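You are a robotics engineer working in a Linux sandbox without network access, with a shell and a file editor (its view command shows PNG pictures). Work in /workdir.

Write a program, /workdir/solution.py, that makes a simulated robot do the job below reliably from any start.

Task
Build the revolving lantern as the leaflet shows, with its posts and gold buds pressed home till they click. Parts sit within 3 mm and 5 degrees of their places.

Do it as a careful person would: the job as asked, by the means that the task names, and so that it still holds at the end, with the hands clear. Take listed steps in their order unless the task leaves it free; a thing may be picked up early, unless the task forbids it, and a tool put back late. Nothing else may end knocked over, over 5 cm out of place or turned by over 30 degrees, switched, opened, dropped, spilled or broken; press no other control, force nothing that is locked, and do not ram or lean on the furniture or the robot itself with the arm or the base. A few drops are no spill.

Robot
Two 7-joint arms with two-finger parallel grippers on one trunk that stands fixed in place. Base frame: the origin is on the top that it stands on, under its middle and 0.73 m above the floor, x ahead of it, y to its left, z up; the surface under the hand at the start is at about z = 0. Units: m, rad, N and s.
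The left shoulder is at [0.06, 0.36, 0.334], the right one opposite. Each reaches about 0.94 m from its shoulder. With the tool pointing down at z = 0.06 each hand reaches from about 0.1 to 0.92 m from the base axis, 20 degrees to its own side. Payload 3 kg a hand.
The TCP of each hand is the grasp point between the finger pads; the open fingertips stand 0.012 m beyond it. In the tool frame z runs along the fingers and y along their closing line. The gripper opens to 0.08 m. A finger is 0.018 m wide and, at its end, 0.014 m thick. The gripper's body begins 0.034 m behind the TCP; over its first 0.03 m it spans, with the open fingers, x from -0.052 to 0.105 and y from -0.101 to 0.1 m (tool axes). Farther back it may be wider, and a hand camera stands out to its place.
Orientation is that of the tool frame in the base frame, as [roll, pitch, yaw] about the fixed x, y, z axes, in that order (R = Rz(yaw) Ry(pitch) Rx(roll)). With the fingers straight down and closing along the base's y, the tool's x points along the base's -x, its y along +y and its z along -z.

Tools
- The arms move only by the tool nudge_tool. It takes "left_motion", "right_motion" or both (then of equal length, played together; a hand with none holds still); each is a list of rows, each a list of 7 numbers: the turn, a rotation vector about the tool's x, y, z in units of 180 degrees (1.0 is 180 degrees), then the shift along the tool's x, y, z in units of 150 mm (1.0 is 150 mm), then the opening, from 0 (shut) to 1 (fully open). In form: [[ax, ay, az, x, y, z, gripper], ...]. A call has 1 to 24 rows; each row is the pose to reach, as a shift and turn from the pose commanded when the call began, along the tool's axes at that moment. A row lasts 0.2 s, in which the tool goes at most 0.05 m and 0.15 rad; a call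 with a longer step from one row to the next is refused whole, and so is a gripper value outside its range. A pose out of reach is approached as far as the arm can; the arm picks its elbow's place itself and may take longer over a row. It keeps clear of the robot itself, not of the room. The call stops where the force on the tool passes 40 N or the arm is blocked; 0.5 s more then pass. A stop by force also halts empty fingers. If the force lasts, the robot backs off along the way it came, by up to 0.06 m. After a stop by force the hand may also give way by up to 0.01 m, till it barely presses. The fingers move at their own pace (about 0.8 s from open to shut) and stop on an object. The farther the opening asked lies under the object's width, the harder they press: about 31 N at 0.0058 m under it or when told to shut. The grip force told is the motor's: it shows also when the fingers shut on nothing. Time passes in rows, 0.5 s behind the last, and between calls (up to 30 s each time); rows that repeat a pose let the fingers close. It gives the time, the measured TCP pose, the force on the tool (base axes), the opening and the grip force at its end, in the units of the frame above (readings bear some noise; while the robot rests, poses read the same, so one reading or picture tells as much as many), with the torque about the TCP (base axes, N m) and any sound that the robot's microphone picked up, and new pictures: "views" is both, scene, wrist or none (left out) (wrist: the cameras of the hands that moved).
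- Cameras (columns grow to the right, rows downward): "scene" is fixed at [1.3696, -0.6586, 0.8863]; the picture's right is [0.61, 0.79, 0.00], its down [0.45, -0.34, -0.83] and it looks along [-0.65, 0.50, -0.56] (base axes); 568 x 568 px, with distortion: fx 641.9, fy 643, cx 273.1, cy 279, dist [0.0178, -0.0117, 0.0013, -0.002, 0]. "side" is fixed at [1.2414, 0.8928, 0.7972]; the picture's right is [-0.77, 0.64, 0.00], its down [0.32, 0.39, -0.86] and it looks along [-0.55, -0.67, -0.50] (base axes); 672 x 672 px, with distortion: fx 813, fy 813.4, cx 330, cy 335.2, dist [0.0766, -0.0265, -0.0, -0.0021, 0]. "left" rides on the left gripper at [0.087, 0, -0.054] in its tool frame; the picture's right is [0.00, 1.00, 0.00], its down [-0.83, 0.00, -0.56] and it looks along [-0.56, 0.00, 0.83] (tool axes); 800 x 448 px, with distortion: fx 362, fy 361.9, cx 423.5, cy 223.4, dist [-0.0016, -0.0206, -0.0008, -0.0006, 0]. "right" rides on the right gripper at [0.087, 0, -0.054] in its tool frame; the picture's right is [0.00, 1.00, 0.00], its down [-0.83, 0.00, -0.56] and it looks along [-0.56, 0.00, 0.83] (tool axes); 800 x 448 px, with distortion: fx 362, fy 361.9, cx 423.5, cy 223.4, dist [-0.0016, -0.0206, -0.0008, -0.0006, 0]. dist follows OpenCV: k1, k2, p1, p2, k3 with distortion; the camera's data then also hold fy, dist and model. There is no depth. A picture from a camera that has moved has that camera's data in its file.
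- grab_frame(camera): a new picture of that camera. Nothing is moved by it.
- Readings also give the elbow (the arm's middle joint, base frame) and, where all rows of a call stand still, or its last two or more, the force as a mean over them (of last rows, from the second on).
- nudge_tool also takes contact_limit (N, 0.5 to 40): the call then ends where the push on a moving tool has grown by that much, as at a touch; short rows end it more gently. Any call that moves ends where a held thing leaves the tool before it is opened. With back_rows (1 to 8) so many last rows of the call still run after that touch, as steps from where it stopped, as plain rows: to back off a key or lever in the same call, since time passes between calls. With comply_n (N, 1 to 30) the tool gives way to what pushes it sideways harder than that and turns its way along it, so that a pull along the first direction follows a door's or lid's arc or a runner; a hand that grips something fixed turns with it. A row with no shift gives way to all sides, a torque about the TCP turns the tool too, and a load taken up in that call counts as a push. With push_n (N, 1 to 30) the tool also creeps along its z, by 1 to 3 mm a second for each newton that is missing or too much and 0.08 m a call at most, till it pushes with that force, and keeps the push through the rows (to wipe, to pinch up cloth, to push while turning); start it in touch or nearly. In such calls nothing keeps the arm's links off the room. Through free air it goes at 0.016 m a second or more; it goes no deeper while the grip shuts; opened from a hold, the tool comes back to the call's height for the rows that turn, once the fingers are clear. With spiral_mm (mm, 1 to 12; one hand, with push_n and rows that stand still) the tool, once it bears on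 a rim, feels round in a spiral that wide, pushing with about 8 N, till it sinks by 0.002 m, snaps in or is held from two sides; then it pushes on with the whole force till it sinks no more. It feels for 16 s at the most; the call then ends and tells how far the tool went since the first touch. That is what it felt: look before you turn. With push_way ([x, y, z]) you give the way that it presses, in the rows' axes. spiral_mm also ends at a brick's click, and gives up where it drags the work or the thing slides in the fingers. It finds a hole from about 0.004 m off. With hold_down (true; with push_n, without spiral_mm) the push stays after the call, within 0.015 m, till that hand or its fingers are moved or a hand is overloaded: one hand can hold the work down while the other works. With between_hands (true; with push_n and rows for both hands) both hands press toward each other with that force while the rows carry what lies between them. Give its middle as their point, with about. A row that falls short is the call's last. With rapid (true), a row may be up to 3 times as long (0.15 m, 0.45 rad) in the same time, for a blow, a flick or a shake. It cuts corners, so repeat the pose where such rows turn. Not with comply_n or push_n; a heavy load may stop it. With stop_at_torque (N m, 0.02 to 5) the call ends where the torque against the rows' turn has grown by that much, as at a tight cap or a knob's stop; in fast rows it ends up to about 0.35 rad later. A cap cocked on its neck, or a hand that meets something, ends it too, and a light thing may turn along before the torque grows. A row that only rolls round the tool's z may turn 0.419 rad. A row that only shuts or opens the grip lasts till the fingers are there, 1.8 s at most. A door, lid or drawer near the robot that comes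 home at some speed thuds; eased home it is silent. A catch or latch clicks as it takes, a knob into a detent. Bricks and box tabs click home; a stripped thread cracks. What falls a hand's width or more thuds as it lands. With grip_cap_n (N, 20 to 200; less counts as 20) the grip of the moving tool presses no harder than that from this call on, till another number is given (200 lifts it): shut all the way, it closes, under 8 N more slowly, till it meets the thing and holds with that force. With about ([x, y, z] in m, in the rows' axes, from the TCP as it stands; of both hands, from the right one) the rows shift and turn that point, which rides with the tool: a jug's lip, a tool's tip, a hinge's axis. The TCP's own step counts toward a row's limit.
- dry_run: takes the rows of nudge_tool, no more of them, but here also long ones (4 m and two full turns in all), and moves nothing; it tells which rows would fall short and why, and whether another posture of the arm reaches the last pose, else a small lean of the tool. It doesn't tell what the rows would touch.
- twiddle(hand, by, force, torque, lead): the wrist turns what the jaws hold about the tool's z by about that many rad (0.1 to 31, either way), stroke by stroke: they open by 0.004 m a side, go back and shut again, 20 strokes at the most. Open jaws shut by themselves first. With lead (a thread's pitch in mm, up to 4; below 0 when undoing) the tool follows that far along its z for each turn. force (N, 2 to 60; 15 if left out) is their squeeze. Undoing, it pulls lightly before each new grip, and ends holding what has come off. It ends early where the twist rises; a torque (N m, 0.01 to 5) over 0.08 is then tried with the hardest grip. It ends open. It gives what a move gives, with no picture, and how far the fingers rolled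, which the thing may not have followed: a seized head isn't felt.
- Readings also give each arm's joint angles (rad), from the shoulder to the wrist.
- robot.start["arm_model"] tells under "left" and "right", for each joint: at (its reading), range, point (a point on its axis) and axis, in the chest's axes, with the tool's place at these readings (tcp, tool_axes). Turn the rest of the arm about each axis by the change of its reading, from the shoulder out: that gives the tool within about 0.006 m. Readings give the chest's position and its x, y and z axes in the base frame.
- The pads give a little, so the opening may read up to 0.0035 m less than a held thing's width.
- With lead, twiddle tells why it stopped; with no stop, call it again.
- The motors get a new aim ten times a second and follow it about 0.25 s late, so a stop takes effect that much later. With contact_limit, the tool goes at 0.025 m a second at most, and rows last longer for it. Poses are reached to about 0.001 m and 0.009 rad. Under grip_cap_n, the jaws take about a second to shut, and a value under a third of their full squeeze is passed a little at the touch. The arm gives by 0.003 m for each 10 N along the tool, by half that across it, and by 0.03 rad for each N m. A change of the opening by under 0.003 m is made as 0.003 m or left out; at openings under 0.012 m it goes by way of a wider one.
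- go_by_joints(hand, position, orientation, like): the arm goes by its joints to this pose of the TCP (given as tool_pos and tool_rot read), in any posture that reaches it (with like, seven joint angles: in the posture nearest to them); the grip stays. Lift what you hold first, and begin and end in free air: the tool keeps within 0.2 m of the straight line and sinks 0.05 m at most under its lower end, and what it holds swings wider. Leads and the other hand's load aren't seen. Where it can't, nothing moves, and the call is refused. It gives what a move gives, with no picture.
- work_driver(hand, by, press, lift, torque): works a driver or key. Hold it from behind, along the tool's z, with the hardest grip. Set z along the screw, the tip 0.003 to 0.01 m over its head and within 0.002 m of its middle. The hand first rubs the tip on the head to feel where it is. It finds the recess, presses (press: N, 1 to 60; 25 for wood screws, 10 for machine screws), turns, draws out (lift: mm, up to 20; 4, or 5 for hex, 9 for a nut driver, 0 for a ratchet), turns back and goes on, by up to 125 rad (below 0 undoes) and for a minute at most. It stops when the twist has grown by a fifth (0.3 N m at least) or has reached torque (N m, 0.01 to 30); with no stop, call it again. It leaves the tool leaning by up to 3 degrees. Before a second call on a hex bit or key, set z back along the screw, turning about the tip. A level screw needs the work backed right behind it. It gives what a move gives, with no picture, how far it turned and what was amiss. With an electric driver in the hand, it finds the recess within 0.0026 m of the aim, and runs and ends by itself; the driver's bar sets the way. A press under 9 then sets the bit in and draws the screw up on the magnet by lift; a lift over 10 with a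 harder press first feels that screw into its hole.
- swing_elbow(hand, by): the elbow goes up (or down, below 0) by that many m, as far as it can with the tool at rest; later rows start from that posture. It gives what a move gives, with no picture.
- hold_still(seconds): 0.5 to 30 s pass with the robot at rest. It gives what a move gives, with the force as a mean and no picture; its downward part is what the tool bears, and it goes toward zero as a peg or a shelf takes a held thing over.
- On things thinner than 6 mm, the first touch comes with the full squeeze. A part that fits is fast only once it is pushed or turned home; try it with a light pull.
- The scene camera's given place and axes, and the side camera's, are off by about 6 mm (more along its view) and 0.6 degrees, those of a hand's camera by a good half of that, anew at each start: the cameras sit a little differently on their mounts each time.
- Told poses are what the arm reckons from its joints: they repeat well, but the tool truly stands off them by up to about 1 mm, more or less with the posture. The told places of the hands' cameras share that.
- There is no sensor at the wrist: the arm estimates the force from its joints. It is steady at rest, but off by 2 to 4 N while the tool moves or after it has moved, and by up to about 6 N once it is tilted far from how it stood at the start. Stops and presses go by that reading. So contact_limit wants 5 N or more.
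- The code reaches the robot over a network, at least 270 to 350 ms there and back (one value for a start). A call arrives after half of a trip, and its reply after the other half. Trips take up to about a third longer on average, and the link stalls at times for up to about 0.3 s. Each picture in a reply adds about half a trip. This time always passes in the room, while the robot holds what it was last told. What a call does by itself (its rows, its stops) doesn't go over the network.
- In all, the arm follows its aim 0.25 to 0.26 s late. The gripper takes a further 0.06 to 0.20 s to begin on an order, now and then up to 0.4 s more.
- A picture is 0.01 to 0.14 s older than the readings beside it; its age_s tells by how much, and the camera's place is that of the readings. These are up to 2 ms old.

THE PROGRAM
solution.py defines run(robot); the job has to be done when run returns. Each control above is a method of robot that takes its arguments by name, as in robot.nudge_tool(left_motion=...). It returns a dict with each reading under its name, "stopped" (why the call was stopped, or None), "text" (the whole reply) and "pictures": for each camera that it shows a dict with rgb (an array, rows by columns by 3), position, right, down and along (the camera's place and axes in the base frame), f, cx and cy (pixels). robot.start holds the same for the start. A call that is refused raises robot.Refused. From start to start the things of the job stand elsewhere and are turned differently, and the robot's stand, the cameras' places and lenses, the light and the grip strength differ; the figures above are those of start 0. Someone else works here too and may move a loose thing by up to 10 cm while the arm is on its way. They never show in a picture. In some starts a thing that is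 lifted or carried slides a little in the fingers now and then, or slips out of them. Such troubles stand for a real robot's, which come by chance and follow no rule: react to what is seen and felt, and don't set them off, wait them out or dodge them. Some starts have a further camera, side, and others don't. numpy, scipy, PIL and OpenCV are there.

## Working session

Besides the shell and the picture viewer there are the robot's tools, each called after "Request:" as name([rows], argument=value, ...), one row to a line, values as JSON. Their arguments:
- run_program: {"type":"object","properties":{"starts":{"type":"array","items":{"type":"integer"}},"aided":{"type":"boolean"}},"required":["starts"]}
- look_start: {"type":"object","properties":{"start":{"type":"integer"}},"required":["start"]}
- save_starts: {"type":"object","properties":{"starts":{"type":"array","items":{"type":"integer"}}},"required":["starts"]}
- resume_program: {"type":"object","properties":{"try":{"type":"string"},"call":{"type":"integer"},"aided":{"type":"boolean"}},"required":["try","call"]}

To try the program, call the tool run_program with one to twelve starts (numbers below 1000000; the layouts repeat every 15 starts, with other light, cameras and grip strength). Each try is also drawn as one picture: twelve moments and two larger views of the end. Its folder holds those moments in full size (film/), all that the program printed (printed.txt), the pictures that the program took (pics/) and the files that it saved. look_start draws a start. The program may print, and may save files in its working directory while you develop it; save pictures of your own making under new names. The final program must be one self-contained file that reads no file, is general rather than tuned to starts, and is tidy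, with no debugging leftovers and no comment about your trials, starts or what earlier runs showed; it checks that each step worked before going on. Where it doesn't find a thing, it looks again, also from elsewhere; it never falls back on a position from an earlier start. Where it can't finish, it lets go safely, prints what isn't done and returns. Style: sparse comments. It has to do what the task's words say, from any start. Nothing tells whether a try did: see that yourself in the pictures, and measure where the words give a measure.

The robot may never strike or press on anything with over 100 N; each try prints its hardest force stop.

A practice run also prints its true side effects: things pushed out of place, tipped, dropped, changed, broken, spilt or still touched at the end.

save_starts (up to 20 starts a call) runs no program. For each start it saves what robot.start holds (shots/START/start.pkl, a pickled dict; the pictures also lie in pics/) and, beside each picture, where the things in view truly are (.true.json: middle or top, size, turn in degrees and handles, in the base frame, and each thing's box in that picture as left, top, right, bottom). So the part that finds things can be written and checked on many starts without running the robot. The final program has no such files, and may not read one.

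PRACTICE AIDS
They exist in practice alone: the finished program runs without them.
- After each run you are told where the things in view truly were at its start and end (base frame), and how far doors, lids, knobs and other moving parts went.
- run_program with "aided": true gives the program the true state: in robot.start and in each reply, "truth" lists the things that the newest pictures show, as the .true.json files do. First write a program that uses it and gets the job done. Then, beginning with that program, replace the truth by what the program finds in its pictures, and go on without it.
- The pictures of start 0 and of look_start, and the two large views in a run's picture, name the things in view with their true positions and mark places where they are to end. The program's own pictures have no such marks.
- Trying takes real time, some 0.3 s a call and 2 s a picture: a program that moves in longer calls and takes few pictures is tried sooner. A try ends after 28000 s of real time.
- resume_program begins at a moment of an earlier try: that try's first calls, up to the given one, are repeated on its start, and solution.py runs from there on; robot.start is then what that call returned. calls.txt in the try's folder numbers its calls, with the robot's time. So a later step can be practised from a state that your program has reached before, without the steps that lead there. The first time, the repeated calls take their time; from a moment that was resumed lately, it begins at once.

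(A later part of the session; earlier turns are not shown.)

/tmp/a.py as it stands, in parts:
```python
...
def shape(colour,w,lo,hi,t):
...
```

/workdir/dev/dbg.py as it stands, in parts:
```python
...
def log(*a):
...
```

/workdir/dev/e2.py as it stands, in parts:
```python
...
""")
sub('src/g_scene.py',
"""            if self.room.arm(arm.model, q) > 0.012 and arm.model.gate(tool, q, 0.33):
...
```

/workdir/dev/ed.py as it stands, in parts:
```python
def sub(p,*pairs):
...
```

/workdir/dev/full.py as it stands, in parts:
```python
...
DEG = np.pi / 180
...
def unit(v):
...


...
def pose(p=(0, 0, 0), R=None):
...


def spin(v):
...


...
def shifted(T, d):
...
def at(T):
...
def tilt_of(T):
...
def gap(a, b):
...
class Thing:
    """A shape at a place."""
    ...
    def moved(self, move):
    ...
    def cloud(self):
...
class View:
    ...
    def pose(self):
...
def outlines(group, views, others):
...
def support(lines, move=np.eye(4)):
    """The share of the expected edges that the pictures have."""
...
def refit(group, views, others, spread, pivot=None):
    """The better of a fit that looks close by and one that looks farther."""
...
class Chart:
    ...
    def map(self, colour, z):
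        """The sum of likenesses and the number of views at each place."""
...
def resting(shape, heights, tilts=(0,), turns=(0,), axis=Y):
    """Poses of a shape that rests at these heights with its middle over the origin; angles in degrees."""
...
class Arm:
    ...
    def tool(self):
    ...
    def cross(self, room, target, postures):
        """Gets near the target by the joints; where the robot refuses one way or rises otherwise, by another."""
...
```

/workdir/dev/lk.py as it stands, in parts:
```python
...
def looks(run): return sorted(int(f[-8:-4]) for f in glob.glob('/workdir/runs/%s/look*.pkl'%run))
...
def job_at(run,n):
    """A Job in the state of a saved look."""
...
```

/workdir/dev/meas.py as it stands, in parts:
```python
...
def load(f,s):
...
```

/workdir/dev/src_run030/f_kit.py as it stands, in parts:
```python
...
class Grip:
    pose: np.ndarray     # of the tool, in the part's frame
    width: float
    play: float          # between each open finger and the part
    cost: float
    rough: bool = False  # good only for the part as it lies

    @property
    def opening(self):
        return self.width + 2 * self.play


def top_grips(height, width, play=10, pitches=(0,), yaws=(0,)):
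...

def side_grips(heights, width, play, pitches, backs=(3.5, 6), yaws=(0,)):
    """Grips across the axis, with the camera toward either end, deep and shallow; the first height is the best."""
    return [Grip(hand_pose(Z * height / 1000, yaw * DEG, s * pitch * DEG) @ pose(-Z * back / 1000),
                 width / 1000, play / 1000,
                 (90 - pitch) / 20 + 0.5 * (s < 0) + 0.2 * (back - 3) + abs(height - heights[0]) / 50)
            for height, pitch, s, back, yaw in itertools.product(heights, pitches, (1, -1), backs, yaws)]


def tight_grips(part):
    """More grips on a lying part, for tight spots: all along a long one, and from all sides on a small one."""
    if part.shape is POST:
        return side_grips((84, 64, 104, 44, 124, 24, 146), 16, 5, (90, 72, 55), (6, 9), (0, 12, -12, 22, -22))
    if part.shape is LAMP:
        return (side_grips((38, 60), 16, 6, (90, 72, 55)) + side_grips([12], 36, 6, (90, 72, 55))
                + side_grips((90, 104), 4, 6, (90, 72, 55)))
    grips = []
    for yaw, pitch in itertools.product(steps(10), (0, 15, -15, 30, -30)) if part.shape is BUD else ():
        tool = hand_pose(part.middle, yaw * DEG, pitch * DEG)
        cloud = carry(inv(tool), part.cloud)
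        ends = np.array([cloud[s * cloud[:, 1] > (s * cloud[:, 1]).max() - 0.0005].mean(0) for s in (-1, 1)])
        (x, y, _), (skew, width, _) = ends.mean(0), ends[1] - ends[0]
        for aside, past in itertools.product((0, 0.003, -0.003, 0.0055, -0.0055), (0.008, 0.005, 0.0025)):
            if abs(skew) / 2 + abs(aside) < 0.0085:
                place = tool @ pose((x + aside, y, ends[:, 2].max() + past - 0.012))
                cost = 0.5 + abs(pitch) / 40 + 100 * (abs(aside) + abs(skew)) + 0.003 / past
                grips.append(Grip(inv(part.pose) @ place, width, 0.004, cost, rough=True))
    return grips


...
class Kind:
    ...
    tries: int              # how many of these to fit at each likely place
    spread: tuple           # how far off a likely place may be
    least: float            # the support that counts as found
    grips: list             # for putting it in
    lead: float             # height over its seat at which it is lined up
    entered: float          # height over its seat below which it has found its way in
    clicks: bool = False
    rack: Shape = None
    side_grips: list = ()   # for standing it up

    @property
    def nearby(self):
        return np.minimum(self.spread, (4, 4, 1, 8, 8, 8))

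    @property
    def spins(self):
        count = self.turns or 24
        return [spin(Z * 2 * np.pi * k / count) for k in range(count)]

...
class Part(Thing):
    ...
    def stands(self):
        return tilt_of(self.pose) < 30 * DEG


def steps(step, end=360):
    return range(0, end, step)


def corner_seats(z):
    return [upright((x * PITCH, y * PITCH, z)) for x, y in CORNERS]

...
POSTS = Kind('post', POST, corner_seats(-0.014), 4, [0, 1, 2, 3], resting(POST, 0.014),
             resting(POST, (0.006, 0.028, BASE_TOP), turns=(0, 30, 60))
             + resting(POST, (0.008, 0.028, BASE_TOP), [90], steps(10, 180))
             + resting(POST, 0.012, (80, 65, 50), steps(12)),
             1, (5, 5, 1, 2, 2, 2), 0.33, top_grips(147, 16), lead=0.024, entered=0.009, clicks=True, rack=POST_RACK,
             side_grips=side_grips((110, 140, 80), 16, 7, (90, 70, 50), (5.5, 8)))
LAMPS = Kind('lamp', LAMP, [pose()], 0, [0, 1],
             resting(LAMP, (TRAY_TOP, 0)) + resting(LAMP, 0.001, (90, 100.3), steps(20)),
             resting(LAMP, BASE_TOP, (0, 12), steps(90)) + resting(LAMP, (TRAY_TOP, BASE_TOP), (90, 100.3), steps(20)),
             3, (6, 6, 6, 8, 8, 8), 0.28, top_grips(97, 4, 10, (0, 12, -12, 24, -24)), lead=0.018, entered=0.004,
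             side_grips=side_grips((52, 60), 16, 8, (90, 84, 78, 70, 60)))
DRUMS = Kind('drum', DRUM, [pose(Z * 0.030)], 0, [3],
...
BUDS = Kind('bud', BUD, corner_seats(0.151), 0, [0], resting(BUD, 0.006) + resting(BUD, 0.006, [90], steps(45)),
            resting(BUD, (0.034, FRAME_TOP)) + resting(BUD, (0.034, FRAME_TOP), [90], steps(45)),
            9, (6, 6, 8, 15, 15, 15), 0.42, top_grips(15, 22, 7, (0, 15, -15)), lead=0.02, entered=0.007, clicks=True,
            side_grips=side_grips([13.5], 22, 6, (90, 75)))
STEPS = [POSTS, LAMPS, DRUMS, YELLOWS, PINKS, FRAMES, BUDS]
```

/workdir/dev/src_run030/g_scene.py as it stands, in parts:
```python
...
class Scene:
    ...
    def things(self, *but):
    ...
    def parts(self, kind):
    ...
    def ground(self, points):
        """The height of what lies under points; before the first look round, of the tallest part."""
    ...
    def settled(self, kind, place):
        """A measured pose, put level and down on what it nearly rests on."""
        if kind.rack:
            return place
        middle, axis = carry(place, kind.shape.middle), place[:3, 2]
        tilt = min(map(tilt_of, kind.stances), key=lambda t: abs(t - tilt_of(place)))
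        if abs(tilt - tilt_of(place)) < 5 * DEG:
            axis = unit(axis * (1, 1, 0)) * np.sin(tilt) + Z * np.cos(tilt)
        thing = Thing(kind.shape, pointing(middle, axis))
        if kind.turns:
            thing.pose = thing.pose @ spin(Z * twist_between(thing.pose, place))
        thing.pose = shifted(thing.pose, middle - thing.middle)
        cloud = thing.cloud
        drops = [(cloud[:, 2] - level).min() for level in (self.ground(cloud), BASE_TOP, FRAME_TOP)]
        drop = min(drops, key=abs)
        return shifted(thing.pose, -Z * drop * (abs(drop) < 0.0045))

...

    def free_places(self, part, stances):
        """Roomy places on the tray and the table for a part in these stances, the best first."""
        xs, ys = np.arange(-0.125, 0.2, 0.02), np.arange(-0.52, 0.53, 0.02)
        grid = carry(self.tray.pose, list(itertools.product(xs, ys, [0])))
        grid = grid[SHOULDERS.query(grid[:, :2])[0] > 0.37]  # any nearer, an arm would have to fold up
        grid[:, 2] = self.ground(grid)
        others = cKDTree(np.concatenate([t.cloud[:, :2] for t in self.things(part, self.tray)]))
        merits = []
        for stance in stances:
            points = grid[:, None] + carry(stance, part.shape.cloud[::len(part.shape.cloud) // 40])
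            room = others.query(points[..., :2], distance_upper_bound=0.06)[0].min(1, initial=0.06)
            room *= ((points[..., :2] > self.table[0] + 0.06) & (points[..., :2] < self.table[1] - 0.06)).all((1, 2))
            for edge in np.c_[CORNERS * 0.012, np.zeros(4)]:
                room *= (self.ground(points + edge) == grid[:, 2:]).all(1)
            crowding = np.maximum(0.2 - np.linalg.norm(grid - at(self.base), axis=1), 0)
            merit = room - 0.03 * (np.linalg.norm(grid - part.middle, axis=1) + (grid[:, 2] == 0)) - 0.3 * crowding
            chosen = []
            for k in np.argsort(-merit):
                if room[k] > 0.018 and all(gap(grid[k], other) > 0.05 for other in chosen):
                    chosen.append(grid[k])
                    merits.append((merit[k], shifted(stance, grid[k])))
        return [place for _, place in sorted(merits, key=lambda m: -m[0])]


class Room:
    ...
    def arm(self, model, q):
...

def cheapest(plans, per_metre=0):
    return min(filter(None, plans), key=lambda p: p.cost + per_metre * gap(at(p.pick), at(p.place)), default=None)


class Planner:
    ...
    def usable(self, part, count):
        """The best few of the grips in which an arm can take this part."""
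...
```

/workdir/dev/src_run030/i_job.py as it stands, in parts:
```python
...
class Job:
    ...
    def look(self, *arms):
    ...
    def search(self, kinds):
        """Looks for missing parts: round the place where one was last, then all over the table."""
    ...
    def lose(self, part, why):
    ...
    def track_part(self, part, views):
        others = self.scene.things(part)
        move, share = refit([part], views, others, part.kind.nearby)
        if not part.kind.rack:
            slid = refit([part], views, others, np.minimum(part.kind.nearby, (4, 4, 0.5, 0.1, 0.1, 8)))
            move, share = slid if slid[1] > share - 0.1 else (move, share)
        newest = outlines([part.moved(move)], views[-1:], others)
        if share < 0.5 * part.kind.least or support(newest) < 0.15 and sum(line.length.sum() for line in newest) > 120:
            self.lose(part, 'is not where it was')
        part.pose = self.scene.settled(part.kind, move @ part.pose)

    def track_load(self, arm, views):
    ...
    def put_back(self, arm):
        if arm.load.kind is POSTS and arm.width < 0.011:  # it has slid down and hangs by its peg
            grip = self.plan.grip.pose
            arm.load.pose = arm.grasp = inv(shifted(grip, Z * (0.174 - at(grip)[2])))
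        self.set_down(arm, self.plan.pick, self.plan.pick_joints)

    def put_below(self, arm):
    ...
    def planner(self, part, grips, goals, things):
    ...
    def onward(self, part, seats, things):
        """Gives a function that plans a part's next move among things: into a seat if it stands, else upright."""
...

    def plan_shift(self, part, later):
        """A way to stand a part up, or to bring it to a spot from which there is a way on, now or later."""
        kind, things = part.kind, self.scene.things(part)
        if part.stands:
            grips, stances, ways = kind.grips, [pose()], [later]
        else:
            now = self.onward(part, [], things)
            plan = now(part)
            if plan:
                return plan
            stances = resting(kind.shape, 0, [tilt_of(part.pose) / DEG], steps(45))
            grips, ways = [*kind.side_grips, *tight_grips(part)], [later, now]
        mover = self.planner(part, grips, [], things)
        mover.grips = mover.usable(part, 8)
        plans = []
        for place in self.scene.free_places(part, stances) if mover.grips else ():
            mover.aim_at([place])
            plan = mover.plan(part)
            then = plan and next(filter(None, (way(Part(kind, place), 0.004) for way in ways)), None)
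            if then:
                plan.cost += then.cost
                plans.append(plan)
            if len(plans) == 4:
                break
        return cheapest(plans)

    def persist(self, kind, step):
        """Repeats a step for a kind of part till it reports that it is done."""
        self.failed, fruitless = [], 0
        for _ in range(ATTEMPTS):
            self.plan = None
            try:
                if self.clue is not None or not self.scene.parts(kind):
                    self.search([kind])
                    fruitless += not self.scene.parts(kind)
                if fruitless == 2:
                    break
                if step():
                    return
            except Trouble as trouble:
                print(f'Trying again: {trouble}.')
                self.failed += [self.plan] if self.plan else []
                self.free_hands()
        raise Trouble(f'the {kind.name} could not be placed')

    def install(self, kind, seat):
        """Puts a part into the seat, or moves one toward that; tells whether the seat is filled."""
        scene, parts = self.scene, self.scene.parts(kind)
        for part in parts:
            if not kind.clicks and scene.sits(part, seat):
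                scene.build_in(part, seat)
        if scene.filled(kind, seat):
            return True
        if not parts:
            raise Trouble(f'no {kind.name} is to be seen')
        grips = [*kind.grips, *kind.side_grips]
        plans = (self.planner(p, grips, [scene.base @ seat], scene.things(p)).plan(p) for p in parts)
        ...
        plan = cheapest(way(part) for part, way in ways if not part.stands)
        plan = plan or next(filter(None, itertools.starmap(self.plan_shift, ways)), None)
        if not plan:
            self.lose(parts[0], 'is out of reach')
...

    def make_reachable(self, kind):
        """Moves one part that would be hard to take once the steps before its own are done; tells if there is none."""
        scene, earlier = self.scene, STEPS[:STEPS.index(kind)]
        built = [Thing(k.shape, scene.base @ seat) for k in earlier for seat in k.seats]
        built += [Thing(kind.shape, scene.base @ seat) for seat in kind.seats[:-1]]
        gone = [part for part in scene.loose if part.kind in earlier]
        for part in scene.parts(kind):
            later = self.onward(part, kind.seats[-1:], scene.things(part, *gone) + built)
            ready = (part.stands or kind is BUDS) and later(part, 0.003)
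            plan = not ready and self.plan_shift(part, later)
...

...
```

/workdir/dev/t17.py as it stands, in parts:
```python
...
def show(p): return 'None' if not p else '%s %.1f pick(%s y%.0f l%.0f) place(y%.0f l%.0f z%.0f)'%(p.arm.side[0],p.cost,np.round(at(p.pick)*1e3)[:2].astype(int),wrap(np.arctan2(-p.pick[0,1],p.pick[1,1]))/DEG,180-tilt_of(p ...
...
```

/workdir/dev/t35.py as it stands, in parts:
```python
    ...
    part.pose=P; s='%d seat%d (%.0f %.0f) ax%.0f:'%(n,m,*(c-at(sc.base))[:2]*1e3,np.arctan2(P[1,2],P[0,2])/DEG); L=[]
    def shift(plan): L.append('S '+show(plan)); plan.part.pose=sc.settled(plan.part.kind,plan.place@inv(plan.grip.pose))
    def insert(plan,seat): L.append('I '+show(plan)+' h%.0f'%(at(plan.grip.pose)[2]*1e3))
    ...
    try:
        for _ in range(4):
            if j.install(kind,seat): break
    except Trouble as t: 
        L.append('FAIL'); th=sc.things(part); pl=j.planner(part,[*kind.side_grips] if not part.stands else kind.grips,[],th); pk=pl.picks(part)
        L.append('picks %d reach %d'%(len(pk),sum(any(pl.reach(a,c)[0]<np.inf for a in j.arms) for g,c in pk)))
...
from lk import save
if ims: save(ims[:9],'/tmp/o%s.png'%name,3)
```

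```bash
cd /workdir/dev && cat ed.py && cat > e1.py <<'EOF'
from ed import sub
sub('src/i_job.py', '''        others = self.scene.things(part)
        move, share = refit([part], views, others, part.kind.nearby)
        if not part.kind.rack:
            slid = refit([part], views, others, np.minimum(part.kind.nearby, (4, 4, 0.5, 0.1, 0.1, 8)))
            move, share = slid if slid[1] > share - 0.1 else (move, share)
        newest = outlines([part.moved(move)], views[-1:], others)
        if share < 0.5 * part.kind.least or support(newest) < 0.15 and sum(line.length.sum() for line in newest) > 120:
            self.lose(part, 'is not where it was')
        part.pose = self.scene.settled(part.kind, move @ part.pose)
''', '''        """Measures where a part is; fits that leave it resting on a face are preferred."""
        kind, others = part.kind, self.scene.things(part)
        move, share = refit([part], views, others, kind.nearby)
        fits = [(share - 0.1, share, part.moved(move))]
        for guess in () if kind.rack else (part, *part.rocked()):
            move, share = refit([guess], views, others, np.minimum(kind.nearby, (4, 4, 0.5, 0.1, 0.1, 8)))
            fits.append((share, share, guess.moved(move)))
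        _, share, seen = max(fits, key=lambda f: f[0])
        newest = outlines([seen], views[-1:], others)
        if share < 0.5 * kind.least or support(newest) < 0.15 and sum(line.length.sum() for line in newest) > 120:
            self.lose(part, 'is not where it was')
        part.pose = self.scene.settled(kind, seen.pose)
''')
sub('src/f_kit.py', '''        return tilt_of(self.pose) < 30 * DEG
''', '''        return tilt_of(self.pose) < 30 * DEG

    def rocked(self):
        """Yields a lying part as it would rest on each of its flanks."""
        for tilt in () if self.stands else self.kind.flanks:
            turn = spin(unit(np.cross(Z, self.pose[:3, 2])) * (tilt * DEG - tilt_of(self.pose)))
            thing = Thing(self.shape, turn @ self.pose)
            yield thing.moved(pose(np.r_[(self.middle - thing.middle)[:2], self.bottom - thing.bottom]))
''', '''    side_grips: list = ()   # for standing it up
''', '''    side_grips: list = ()   # for standing it up
    flanks: tuple = (90,)   # its tilts when it lies, in degrees
''', '''             side_grips=side_grips((52, 60), 16, 8, (90, 84, 78, 70, 60)))''', '''             side_grips=side_grips((52, 60), 16, 8, (90, 84, 78, 70, 60)), flanks=(90, 100.3))''',
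'''            side_grips=side_grips([13.5], 22, 6, (90, 75)))''', '''            side_grips=side_grips([13.5], 22, 6, (90, 75)), flanks=(90, 110))''')
sub('src/g_scene.py', '''        tilt = min(map(tilt_of, kind.stances), key=lambda t: abs(t - tilt_of(place)))
''', '''        tilt = min((*map(tilt_of, kind.stances), *np.radians(kind.flanks)), key=lambda t: abs(t - tilt_of(place)))
''')
EOF
python3 e1.py; cat > t54.py <<'EOF'
# track_part on lying buds/lamps from logs
from lk import *
import re
rows=[]
for f in sorted(glob.glob('/workdir/runs/0[23]*/log.txt')):
    run=f.split('/')[-2]
    if not looks(run): continue
    L=[l for l in open(f) if 'track_part ->' in l and 'tilt' in l]
    prev=None
    for l in L:
        n=int(l.split()[0]); b,t=map(float,re.search(r'tilt ([\d.]+)/([\d.]+)',l).groups())
        if t>60: rows.append((run,n,b,t,float(re.search(r'share ([\d.]+)',l).group(1))))
k=int(sys.argv[1]); out=[]
pairs=[(a,b) for a,b in zip(rows,rows[1:]) if a[0]==b[0] and 0<b[1]-a[1]<=6]
for a,b in pairs[k::2]:
    try: sc,V1,_,tr=look(a[0],a[1]); _,V2,_,tr=look(b[0],b[1])
    except Exception as e: continue
    tip=at(V2[0].tool@pose(Z*.06)); part=min(sc.loose,key=lambda p:np.linalg.norm(p.middle-tip))
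    if part.kind not in (BUDS,LAMPS): continue
    j=Job.__new__(Job); j.scene=sc
    try:
        j.track_part(part,V1); j.track_part(part,V1+V2)
    except Trouble as t: print(a,t); continue
    T=min((t for t in tr if part.kind.name in t['name']),key=lambda t:np.linalg.norm(part.middle-t['centre']))
    e=(part.middle-T['centre'])*1e3; nt=tilt_of(part.pose)/DEG
    out.append((abs(b[2]-b[3]),abs(nt-b[3]),np.linalg.norm(e)))
    if abs(nt-b[3])>4 or abs(b[2]-b[3])>4 or np.linalg.norm(e)>2.5: print(b,part.kind.name,'new %.1f'%nt,e,flush=True)
out=np.array(out); print(len(out),'old tilt err>4:',(out[:,0]>4).sum(),'new',(out[:,1]>4).sum(),'pos',np.percentile(out[:,2],[50,90,100]))
EOF
(python3 t54.py 0 > /tmp/x0.txt 2>&1 & python3 t54.py 1 > /tmp/x1.txt 2>&1; wait); cat /tmp/x0.txt /tmp/x1.txt
```

```text
def sub(p,*pairs):
    p='/workdir/dev/'+p
    s=open(p).read()
    for a,b in zip(pairs[::2],pairs[1::2]):
        assert a in s,(p,a)
        s=s.replace(a,b)
    open(p,'w').write(s)
('021_start1056', 415, 90.0, 110.0, 0.43) bud new 110.0 [0.01 0.54 0.09]
('021_start1059', 445, 105.0, 110.0, 0.6) bud new 110.0 [ 0.42 -0.06  0.09]
('021_start1060', 69, 104.6, 110.0, 0.75) bud new 110.0 [1.35 0.45 0.09]
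('023_start1083', 69, 100.3, 101.0, 0.31) the bud is not where it was
('024_start1089', 70, 95.4, 90.0, 0.78) bud new 90.0 [-0.04  0.53  0.11]
('024_start1093', 425, 84.5, 90.0, 0.65) bud new 90.0 [-0.42  0.3   0.11]
('024_start1101', 424, 105.5, 110.0, 0.51) bud new 110.0 [ 0.64 -0.02  0.09]
('030_start1116', 511, 84.5, 110.0, 0.31) bud new 110.0 [-0.43  0.81  0.09]
('030_start1116', 817, 83.8, 110.0, 0.38) bud new 110.0 [-0.25  0.93  0.09]
('030_start1116', 1039, 83.7, 110.0, 0.31) bud new 110.0 [0.09 1.5  0.09]
('030_start1117', 404, 106.0, 112.0, 0.67) bud new 110.0 [ 0.03 -1.1   0.09]
188 old tilt err>4: 10 new 0 pos [0.64 1.23 2.46]
('021_start1055', 51, 84.8, 90.0, 0.69) bud new 90.0 [-0.49  0.3   0.11]
('021_start1055', 364, 84.8, 90.0, 0.42) bud new 90.0 [ 0.48 -0.26  0.11]
('021_start1056', 408, 90.0, 90.0, 0.81) the bud is not where it was
('021_start1060', 414, 104.7, 110.0, 0.54) bud new 110.0 [1.5  0.21 0.09]
('023_start1077', 446, 83.6, 90.0, 0.61) bud new 90.0 [ 0.68 -0.23  0.11]
('023_start1085', 420, 90.0, 90.0, 0.75) the bud is not where it was
('024_start1089', 419, 95.6, 90.0, 0.71) bud new 90.0 [-0.38  0.4   0.11]
('024_start1093', 90, 84.6, 90.0, 0.56) bud new 90.0 [-0.44 -0.49  0.11]
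('024_start1094', 87, 84.8, 90.0, 0.68) bud new 90.0 [0.63 0.27 0.11]
('024_start1094', 457, 84.9, 90.0, 0.7) bud new 90.0 [-0.04 -0.54  0.11]
('024_start1101', 52, 84.1, 90.0, 0.85) bud new 90.0 [ 0.81 -0.37  0.11]
('024_start1101', 400, 84.4, 90.0, 0.46) bud new 90.0 [ 0.25 -0.13  0.11]
('024_start1101', 475, 105.5, 110.0, 0.55) bud new 110.0 [0.3  0.2  0.09]
('030_start1116', 52, 84.4, 90.0, 0.81) bud new 90.0 [0.43 1.19 0.11]
('030_start1116', 403, 84.4, 110.0, 0.36) bud new 110.0 [-0.63  1.25  0.09]
('030_start1116', 605, 84.6, 110.0, 0.4) bud new 110.0 [-0.06  1.58  0.09]
('030_start1116', 756, 84.5, 110.0, 0.45) bud new 110.0 [-0.64  1.48  0.09]
('030_start1116', 928, 83.7, 110.0, 0.36) bud new 110.0 [-0.95  1.93  0.09]
('030_start1117', 69, 105.9, 110.0, 0.84) bud new 110.0 [-0.21  0.31  0.09]
('030_start1129', 425, 84.4, 90.0, 0.69) bud new 90.0 [-0.24 -0.35  0.11]
188 old tilt err>4: 18 new 0 pos [0.65 1.29 2.15]
```

```bash
cd /workdir/dev && cat > e1.py <<'EOF'
from ed import sub
sub('src/f_kit.py', '''def side_grips(heights, width, play, pitches, backs=(3.5, 6), yaws=(0,)):''', '''def side_grips(heights, widths, play, pitches, backs=(3.5, 6), yaws=(0,)):''',
'''            for height, pitch, s, back, yaw in itertools.product(heights, pitches, (1, -1), backs, yaws)]''',
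'''            for (height, width), pitch, s, back, yaw
            in itertools.product(np.broadcast(heights, widths), pitches, (1, -1), backs, yaws)]''',
'''        return side_grips((84, 64, 104, 44, 124, 24, 146), 16, 5, (90, 72, 55), (6, 9), (0, 12, -12, 22, -22))''',
'''        return side_grips((84, 64, 104, 44, 124, 24, 146, 2, 168), [16] * 7 + [10, 7], 5,
                          (90, 72, 55), (6, 9), (0, 12, -12, 22, -22))''',
'''    def rocked(self):''', '''    @property
    def grips(self):
        return self.kind.grips if self.stands else [*self.kind.side_grips, *tight_grips(self)]

    def rocked(self):''')
sub('src/g_scene.py', '''    def free_places(self, part, stances):
        """Roomy places on the tray and the table for a part in these stances, the best first."""''',
'''    def free_places(self, part, stances, shunned=()):
        """Roomy places on the tray and table for a part in these stances, far from shunned things; the best first."""''',
'''        grid[:, 2] = self.ground(grid)
''', '''        for thing in shunned:
            grid = grid[cKDTree(thing.cloud[:, :2]).query(grid[:, :2])[0] > 0.15 + part.shape.radius]
        grid[:, 2] = self.ground(grid)
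''')
sub('src/i_job.py', '''        if arm.load.kind is POSTS and arm.width < 0.011:  # it has slid down and hangs by its peg
            grip = self.plan.grip.pose
            arm.load.pose = arm.grasp = inv(shifted(grip, Z * (0.174 - at(grip)[2])))
''', '''        grip = self.plan.grip
        if arm.load.kind is POSTS and arm.width < grip.width - 0.005:  # it has slid down and hangs by its peg
            arm.load.pose = arm.grasp = inv(shifted(grip.pose, Z * (0.174 - at(grip.pose)[2])))
''', '''    def plan_shift(self, part, later):
        """A way to stand a part up, or to bring it to a spot from which there is a way on, now or later."""
        kind, things = part.kind, self.scene.things(part)
        if part.stands:
            grips, stances, ways = kind.grips, [pose()], [later]
        else:
            now = self.onward(part, [], things)
            plan = now(part)
            if plan:
                return plan
            stances = resting(kind.shape, 0, [tilt_of(part.pose) / DEG], steps(45))
            grips, ways = [*kind.side_grips, *tight_grips(part)], [later, now]
        mover = self.planner(part, grips, [], things)
        mover.grips = mover.usable(part, 8)
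        plans = []
        for place in self.scene.free_places(part, stances) if mover.grips else ():
''', '''    def eventual(self, part):
        """The same for the time when the steps before the part's own are done."""
        scene, kind, earlier = self.scene, part.kind, STEPS[:STEPS.index(part.kind)]
        built = [Thing(k.shape, scene.base @ seat) for k in earlier for seat in k.seats]
        built += [Thing(kind.shape, scene.base @ seat) for seat in kind.seats[:-1]]
        gone = [other for other in scene.loose if other.kind in earlier]
        return self.onward(part, kind.seats[-1:], scene.things(part, *gone) + built)

    def plan_shift(self, part, later, shunned=()):
        """A way to stand a part up, or to bring it to a spot from which there is a way on, now or later."""
        kind, things = part.kind, self.scene.things(part)
        if part.stands:
            stances, ways = [pose()], [later]
        else:
            now = self.onward(part, [], things)
            plan = now(part)
            if plan:
                return plan
            flank = min(kind.flanks, key=lambda tilt: abs(tilt * DEG - tilt_of(part.pose)))
            stances, ways = resting(kind.shape, 0, [flank], steps(45)), [later, now]
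        mover = self.planner(part, part.grips, [], things)
        mover.grips = mover.usable(part, 8)
        plans = []
        for place in self.scene.free_places(part, stances, shunned) if mover.grips else ():
''', '''    def persist(self, kind, step):''', '''    def plan_clearing(self, part):
        """A way to move off one of the neighbours that leave the hand no room at a part."""
        near = [p for p in self.scene.loose if p is not part and not p.kind.rack and gap(p.middle, part.middle) < 0.25]
        near.sort(key=lambda other: gap(other.middle, part.middle))
        for count, other in enumerate(near, 1):
            if self.planner(part, part.grips, [], self.scene.things(part, *near[:count])).usable(part, 1):
                return first(self.plan_shift(p, self.eventual(p), [part]) for p in near[:count][::-1])

    def persist(self, kind, step):''',
'''        plan = plan or next(filter(None, itertools.starmap(self.plan_shift, ways)), None)
''', '''        plan = plan or first(itertools.starmap(self.plan_shift, ways)) or first(map(self.plan_clearing, parts))
''', '''            then = plan and next(filter(None, (way(Part(kind, place), 0.004) for way in ways)), None)''',
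'''            then = plan and first(way(Part(kind, place), 0.004) for way in ways)''',
'''        scene, earlier = self.scene, STEPS[:STEPS.index(kind)]
        built = [Thing(k.shape, scene.base @ seat) for k in earlier for seat in k.seats]
        built += [Thing(kind.shape, scene.base @ seat) for seat in kind.seats[:-1]]
        gone = [part for part in scene.loose if part.kind in earlier]
        for part in scene.parts(kind):
            later = self.onward(part, kind.seats[-1:], scene.things(part, *gone) + built)
''', '''        for part in self.scene.parts(kind):
            later = self.eventual(part)
''', '''first(self.plan_shift(p, self.eventual(p), [part]) for p in near[:count][::-1])''', '''foremost(self.plan_shift(p, self.eventual(p), [part]) for p in near[:count][::-1])''',
'or first(itertools', 'or foremost(itertools', 'or first(map', 'or foremost(map', 'plan and first(', 'plan and foremost(')
sub('src/g_scene.py', '''def cheapest(plans''', '''def foremost(plans):
    return next(filter(None, plans), None)


def cheapest(plans''')
EOF
python3 e1.py; ls /tmp/scene*.pkl | wc -l; cat > t55.py <<'EOF'
from lk import *
from t17 import show
for run,n in (('030_start1118',288),('030_start1123',233)):
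    j=job_at(run,n); sc=j.scene; t0=time.time()
    sc.loose.append(Part(POSTS,pickle.load(open('/tmp/%s.pkl'%run,'rb')))); L=[]
    def shift(plan): print('S',plan.part.kind.name,show(plan),'h%.0f'%(at(plan.grip.pose)[2]*1e3),at(plan.place),'t%.0f'%(time.time()-t0)); plan.part.pose=sc.settled(plan.part.kind,plan.place@inv(plan.grip.pose))
    def insert(plan,seat): print('I '+show(plan)+' h%.0f'%(at(plan.grip.pose)[2]*1e3))
    j.shift,j.insert=shift,insert
    for _ in range(5):
        if j.install(POSTS,POSTS.seats[3]): break
EOF
python3 t55.py
```

```text
15
S lamp r 5.2 pick([ 617 -205] y120 l0) place(y90 l0 z97) h97 [ 0.61 -0.56  0.1 ] t5
S post l 11.2 pick([ 508 -194] y-90 l1) place(y0 l0 z14) h168 [0.47 0.46 0.01] t11
S post l 4.6 pick([528 456] y0 l0) place(y90 l90 z110) h110 [0.57 0.46 0.11] t11
I l 2.5 pick([570 456] y-90 l0) place(y-90 l0 z172) h147
S drum r 5.6 pick([434 217] y120 l0) place(y30 l0 z99) h99 [ 0.59 -0.44  0.1 ] t5
S post l 8.3 pick([325 193] y-68 l10) place(y90 l90 z122) h110 [0.43 0.26 0.12] t6
I r 3.0 pick([430 256] y90 l0) place(y90 l0 z172) h147
```

```bash
cd /workdir/dev; sed -i "s/L.append('S '+show(plan))/L.append('S '+plan.part.kind.name+' '+show(plan)+' h%.0f'%(at(plan.grip.pose)[2]*1e3))/; s/for _ in range(4):/for _ in range(6):/; s/pl=j.planner(part,\[\*kind.side_grips\] if not part.stands else kind.grips,\[\],th)/pl=j.planner(part,part.grips,[],th)/; s#'/tmp/o%s.png'%name#'/tmp/o%s%d.png'%(name,seed)#" t35.py; (timeout 560 python3 t35.py post 1 40 > /tmp/x0.txt 2>&1 & timeout 560 python3 t35.py post 2 40 > /tmp/x1.txt 2>&1; wait); cat /tmp/x0.txt /tmp/x1.txt | sed -E 's/pick\([^)]*\) place\([^)]*\)//g' | cut -c1-170
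```

```text
7 seat2 (81 -168) ax163: S post r 12.8  h44 | I r 7.1  h110 t3
14 seat0 (135 227) ax-99: I l 8.1  h110 t0
4 seat2 (-94 -125) ax114: S post l 6.2  h80 | I l 2.7  h147 t1
0 seat2 (-105 90) ax68: S bud l 15.9  h16 | S post l 6.5  h143 | I r 2.8  h147 t14
13 seat1 (133 25) ax-110: S post l 7.2  h80 | I l 3.8  h147 t1
9 seat2 (-53 -113) ax-21: FAIL | picks 6 reach 0 t2
14 seat0 (132 -179) ax-91: I r 8.1  h140 t0
13 seat1 (29 -177) ax-78: S post l 9.6  h44 | I l 6.0  h140 t5
11 seat1 (28 -194) ax95: I l 5.9  h140 t0
11 seat1 (71 -147) ax48: I l 5.9  h110 t0
2 seat1 (36 -232) ax88: S post l 11.1  h168 | I l 5.9  h140 t4
2 seat1 (88 204) ax-121: S post l 9.7  h24 | I l 5.9  h140 t4
6 seat0 (93 -136) ax-20: I l 6.8  h113 t0
9 seat3 (85 183) ax-34: S drum r 5.7  h99 | S post l 8.6  h44 | S post l 4.4  h110 | I l 3.8  h147 t10
6 seat3 (110 -98) ax95: S post r 14.3  h24 | S post r 6.4  h110 | I r 2.6  h147 t8
3 seat0 (65 -105) ax175: S post r 14.0  h44 | S post r 6.8  h110 | I r 2.6  h147 t5
6 seat1 (80 -134) ax-165: S post l 5.5  h110 | I l 2.6  h147 t1
8 seat1 (135 89) ax-61: I r 9.5  h113 t0
3 seat3 (-5 -135) ax-164: FAIL | picks 0 reach 0 t1
2 seat2 (57 168) ax53: S drum r 5.1  h99 | I r 7.8  h113 t5
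13 seat3 (-120 23) ax-89: FAIL | picks 8 reach 0 t2
5 seat0 (-74 131) ax-129: I l 10.5  h83 t0
5 seat3 (-66 185) ax-34: S post l 9.2  h80 | I l 2.2  h147 t1
1 seat0 (95 95) ax-10: I l 7.6  h140 t0
12 seat0 (58 181) ax-88: S post l 12.9  h2 | I l 6.1  h140 t6
12 seat3 (68 163) ax-50: S drum r 5.5  h99 | S post l 8.3  h64 | S post l 4.1  h110 | I r 2.9  h147 t11
0 seat1 (59 161) ax54: I l 5.6  h140 t0
13 seat0 (41 -191) ax69: S post r 17.8  h171 | I r 7.2  h113 t5
14 seat1 (90 147) ax-24: I l 9.3  h113 t0
3 seat3 (101 -106) ax53: FAIL | picks 12 reach 0 t3
14 seat0 (28 -291) ax103: FAIL | picks 0 reach 0 t1
10 seat3 (44 -131) ax-174: FAIL | picks 0 reach 0 t2
11 seat3 (80 147) ax104: S post l 5.6  h140 | I l 2.2  h147 t1
8 seat0 (-123 13) ax91: FAIL | picks 2 reach 0 t1
0 seat0 (-95 -133) ax-54: I l 9.8  h80 t0
10 seat1 (-51 240) ax139: I l 9.3  h143 t0
4 seat3 (108 -17) ax-95: FAIL | picks 0 reach 0 t1
4 seat2 (59 250) ax82: S post l 5.8  h110 | I l 2.6  h147 t1
6 seat2 (135 -169) ax95: I l 7.8  h140 t0
4 seat1 (29 -224) ax-75: FAIL | picks 0 reach 0 t1
12 seat1 (110 115) ax115: S post l 14.2  h24 | S post l 7.7  h110 | I l 2.3  h147 t7
13 seat3 (50 160) ax-128: S post l 8.9  h44 | S post l 4.7  h110 | I l 3.8  h147 t5
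6 seat1 (135 -82) ax115: S post l 7.6  h80 | I l 2.6  h147 t1
3 seat0 (-31 -130) ax-172: S post r 17.5  h2 | S post r 6.8  h110 | I r 2.6  h147 t6
9 seat0 (32 -298) ax92: FAIL | picks 0 reach 0 t1
1 seat2 (54 185) ax87: S post l 11.8  h127 | S post l 4.9  h110 | I l 2.5  h147 t4
13 seat0 (-128 70) ax102: FAIL | picks 2 reach 0 t2
2 seat1 (72 -132) ax-124: S post l 7.1  h110 | I l 2.6  h147 t1
6 seat0 (-126 -37) ax93: S post l 13.8  h5 | S post l 4.4  h110 | I r 2.8  h147 t5
5 seat1 (-9 -163) ax-45: FAIL | picks 0 reach 0 t1
11 seat0 (85 230) ax-56: I l 6.0  h140 t1
9 seat2 (6 -155) ax-0: I r 7.3  h113 t0
9 seat1 (-8 -149) ax-42: FAIL | picks 0 reach 0 t1
8 seat2 (124 -323) ax-105: S post r 11.6  h84 | S post l 5.3  h110 | I r 2.7  h147 t8
7 seat3 (31 159) ax142: S post l 12.0  h47 | S post l 4.5  h110 | I l 2.4  h147 t4
2 seat3 (100 -299) ax90: FAIL | picks 0 reach 0 t1
10 seat2 (138 240) ax76: I l 8.1  h143 t0
9 seat1 (120 214) ax115: I l 6.4  h140 t0
12 seat0 (92 130) ax-172: S post l 14.0  h44 | I l 7.1  h140 t4
3 seat1 (-109 -11) ax80: FAIL | picks 2 reach 0 t1
12 seat3 (84 -103) ax-179: FAIL | picks 1 reach 0 t3
5 seat0 (136 -170) ax-59: I l 8.1  h140 t0
8 seat2 (-2 175) ax-100: S post l 9.5  h44 | S post r 5.2  h110 | I r 2.4  h147 t5
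2 seat2 (64 -143) ax148: S post l 12.0  h24 | S post l 4.8  h110 | I l 2.8  h147 t5
3 seat3 (-109 -93) ax116: S post l 10.2  h44 | S post l 4.6  h110 | I l 2.2  h147 t7
10 seat3 (119 -77) ax67: S lamp l 4.8  h97 | S post r 14.3  h2 | S post r 6.9  h113 | I r 2.3  h147 t18
4 seat1 (123 -236) ax-67: I r 8.8  h113 t0
13 seat3 (43 234) ax-13: I l 12.0  h143 t0
7 seat0 (72 212) ax-103: S post l 5.8  h80 | I l 2.2  h147 t1
7 seat0 (-121 -84) ax-92: S post r 17.6  h84 | I r 11.6  h110 t3
4 seat3 (136 -199) ax65: S post r 13.1  h84 | S post r 6.3  h110 | I r 2.9  h147 t10
5 seat1 (-55 153) ax-166: S post l 14.0  h149 | S post l 4.9  h110 | I l 2.9  h147 t5
7 seat3 (64 -169) ax173: FAIL | picks 8 reach 0 t2
3 seat0 (92 -134) ax10: I l 5.5  h110 t0
13 seat1 (14 230) ax8: I l 9.2  h113 t0
6 seat2 (139 32) ax73: S post r 18.1  h44 | I l 7.9  h140 t6
0 seat0 (-54 -113) ax-176: FAIL | picks 0 reach 0 t1
1 seat3 (-96 108) ax84: S drum r 5.5  h99 | S post l 6.5  h140 | I l 2.2  h147 t5
2 seat1 (76 -115) ax3: I r 6.1  h140 t0
9 seat0 (85 -150) ax19: I l 6.1  h140 t0
```

View /tmp/opost1.png

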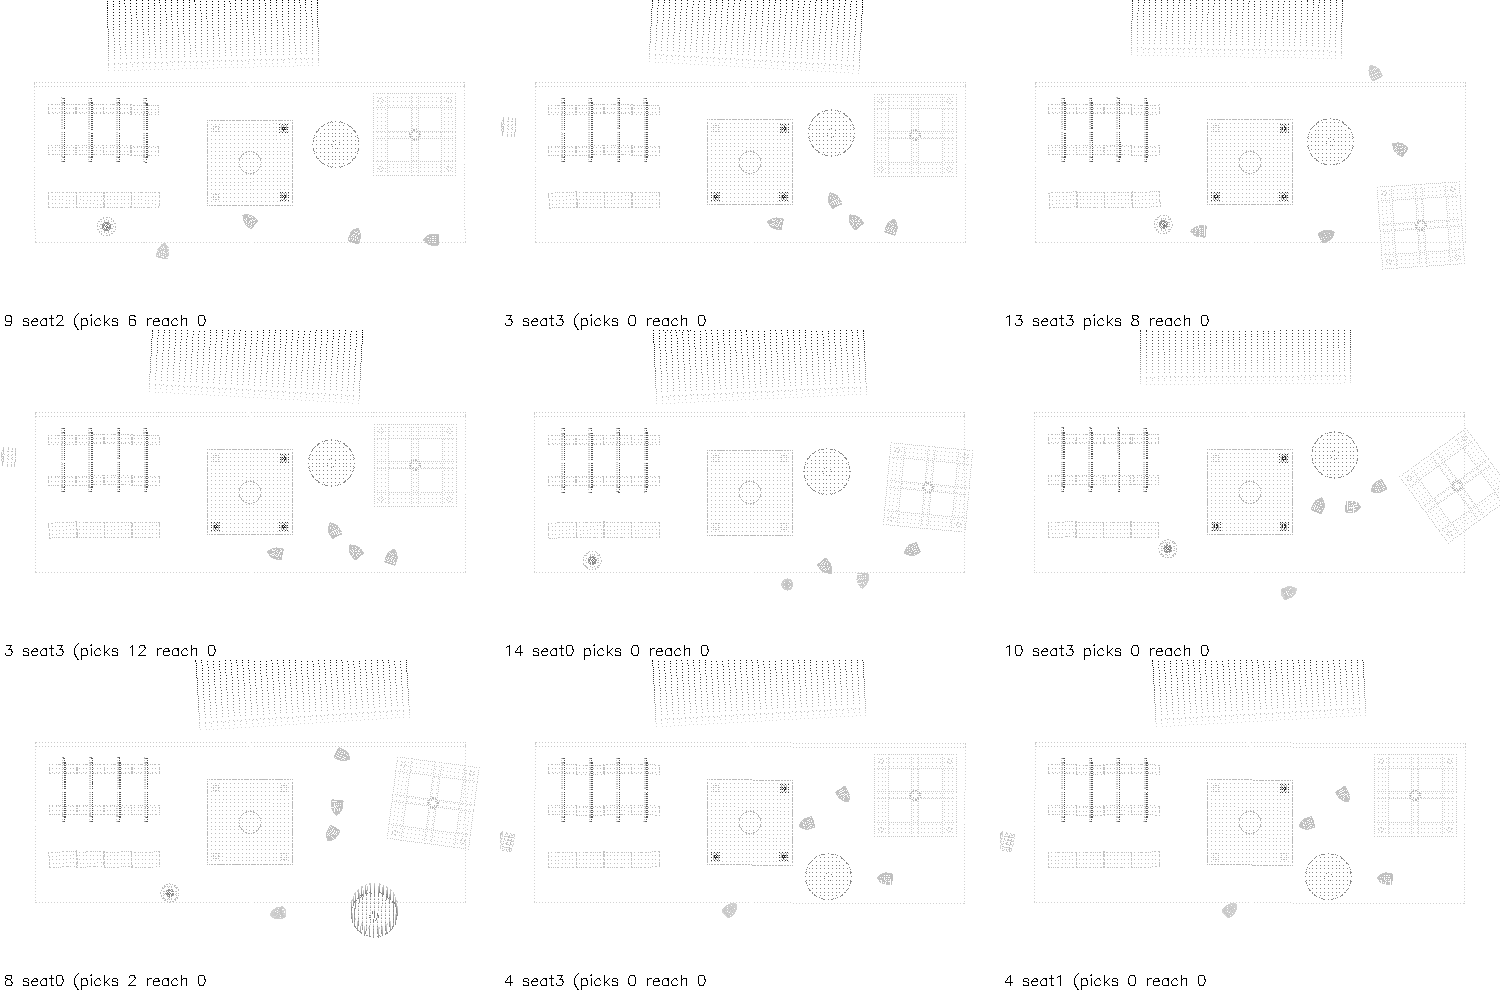

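View /tmp/opost2.png

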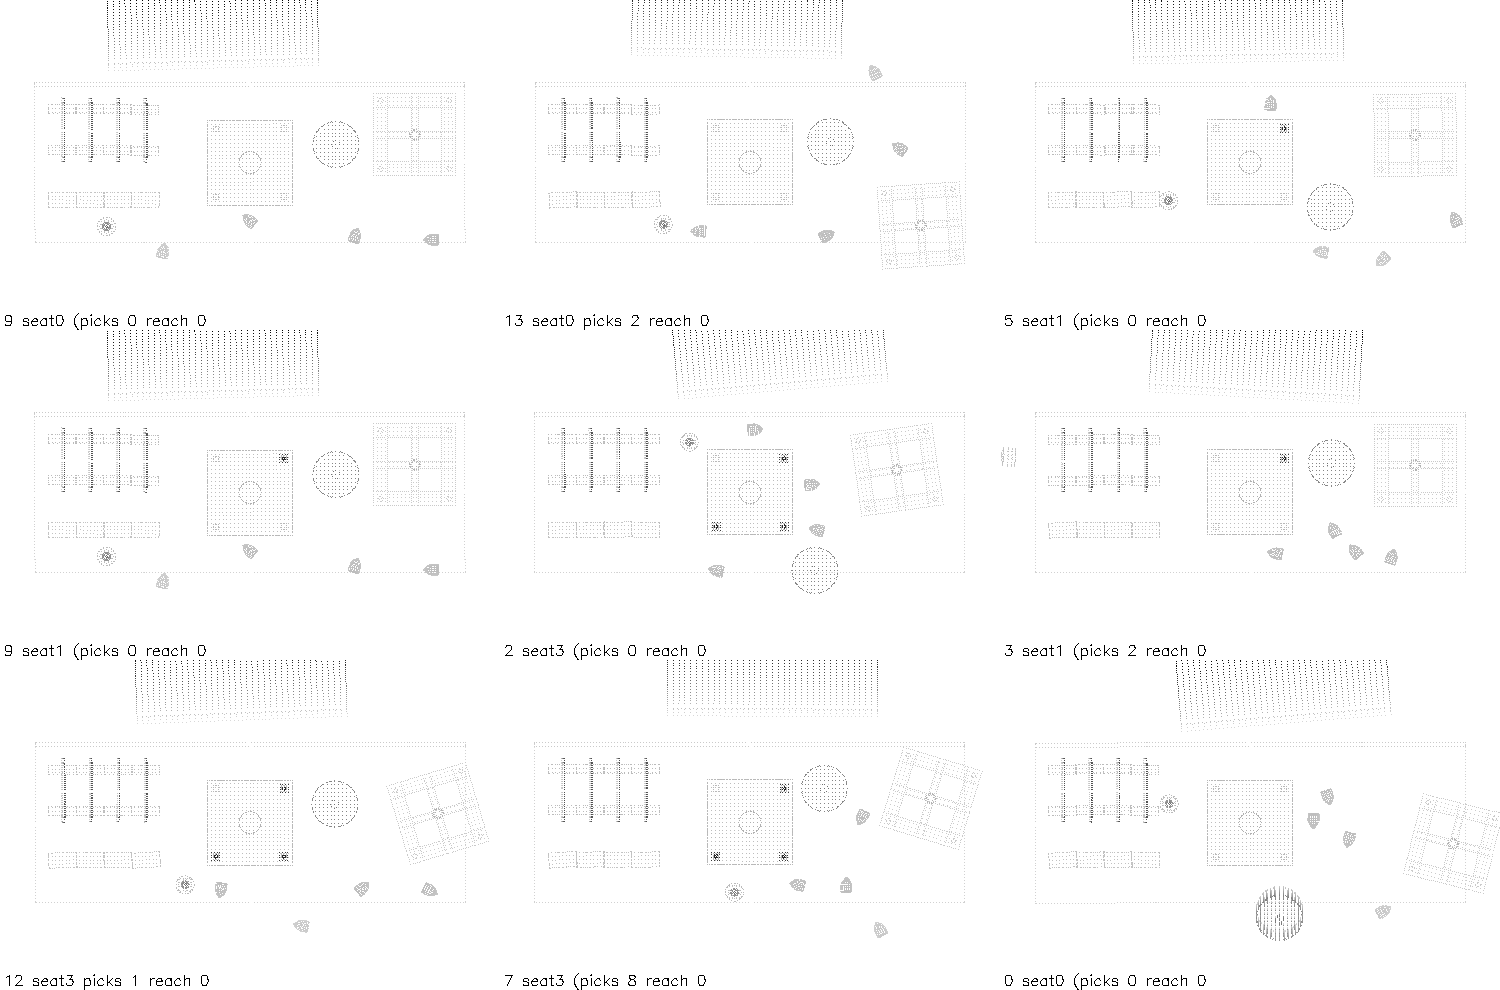

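```bash
cd /workdir/dev && (timeout 1500 python3 t17.py 0 1 2 3 4 5 6 7 > /tmp/x0.txt 2>&1 & timeout 1500 python3 t17.py 8 9 10 11 12 13 14 > /tmp/x1.txt 2>&1; wait); cat /tmp/x0.txt /tmp/x1.txt | grep -v "  ins" | sed -E 's/pick\([^)]*\) place\([^)]*\)//g' | cut -c1-100
```

```text
== layout 0
  shift bud l 11.1  [416. 195.  23.]
  shift bud l 9.8  [571. 210.  23.]
  shift bud l 12.4  [411. 100.  23.]
  t 66.2
== layout 1
  shift bud l 10.7  [591. 380.  23.]
  shift bud l 21.1  [601. 466.  23.]
  t 47.8
== layout 2
  shift bud l 9.7  [601. 204.  23.]
  shift bud l 14.9  [605. 315.  23.]
  shift bud l 11.8  [470. 100.  23.]
  shift bud l 11.0  [550. 370.  23.]
  shift bud l 6.8  [475.  21. 190.]
  shift bud l 6.9  [475.  21. 190.]
  t 99.1
== layout 3
  shift lamp r 12.4  [ 510. -405.   18.]
  shift lamp r 7.0  [475. 116.  39.]
  shift bud l 11.3  [601. 425.  23.]
  shift bud l 10.0  [550. 391.  23.]
  t 67.0
== layout 4
  shift lamp r 10.4  [ 509. -585.   22.]
  shift lamp r 6.0  [415. -45.  39.]
  shift bud l 13.5  [577. 314.  23.]
  shift bud l 15.0  [536. 274.  23.]
  shift bud l 7.1  [475.  20. 189.]
  shift bud l 7.1  [475.  20. 189.]
  t 73.9
== layout 5
  shift bud l 11.2  [580. 345.  23.]
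  shift bud l 13.2  [561. 405.  23.]
  shift bud l 9.2  [475. 121. 190.]
  t 48.9
== layout 6
  shift bud l 12.6  [581. 375.  23.]
  shift bud l 13.2  [606. 466.  23.]
  shift bud l 12.3  [641. 595.  11.]
  t 66.2
== layout 7
  shift bud l 11.3  [601. 224.  23.]
  shift bud l 7.0  [475.  21. 190.]
  shift bud l 7.1  [475.  21. 190.]
  t 42.2
== layout 8
  shift bud l 9.7  [541. 165.  23.]
  shift bud l 9.8  [430. 139.  23.]
  shift bud l 12.2  [601. 325.  23.]
  shift bud l 7.0  [475.  20. 190.]
Trying again: the bud is out of reach.
FAIL []
  t 68.8
== layout 9
  shift bud l 11.0  [581. 396.  23.]
  shift bud r 12.6  [ 511. -390.   11.]
  t 50.8
== layout 10
  shift bud l 11.2  [575. 295.  23.]
  shift bud l 7.9  [475. 122. 189.]
Trying again: the bud is out of reach.
FAIL []
  t 58.2
== layout 11
  shift bud l 13.9  [600. 406.  23.]
  shift bud l 10.6  [561. 244.  23.]
  shift bud l 8.4  [475. 121. 189.]
  t 59.9
== layout 12
  shift bud l 12.5  [520. 306.  23.]
  shift bud l 10.6  [601. 346.  23.]
  t 66.6
== layout 13
  shift bud l 18.3  [430. 440.  23.]
  shift bud l 12.5  [410. -70.  23.]
  shift bud l 11.4  [535. 255.  23.]
  t 74.6
== layout 14
  shift bud l 7.2  [551. 155.  12.]
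  shift bud l 9.3  [475.  21. 189.]
  t 34.8
```

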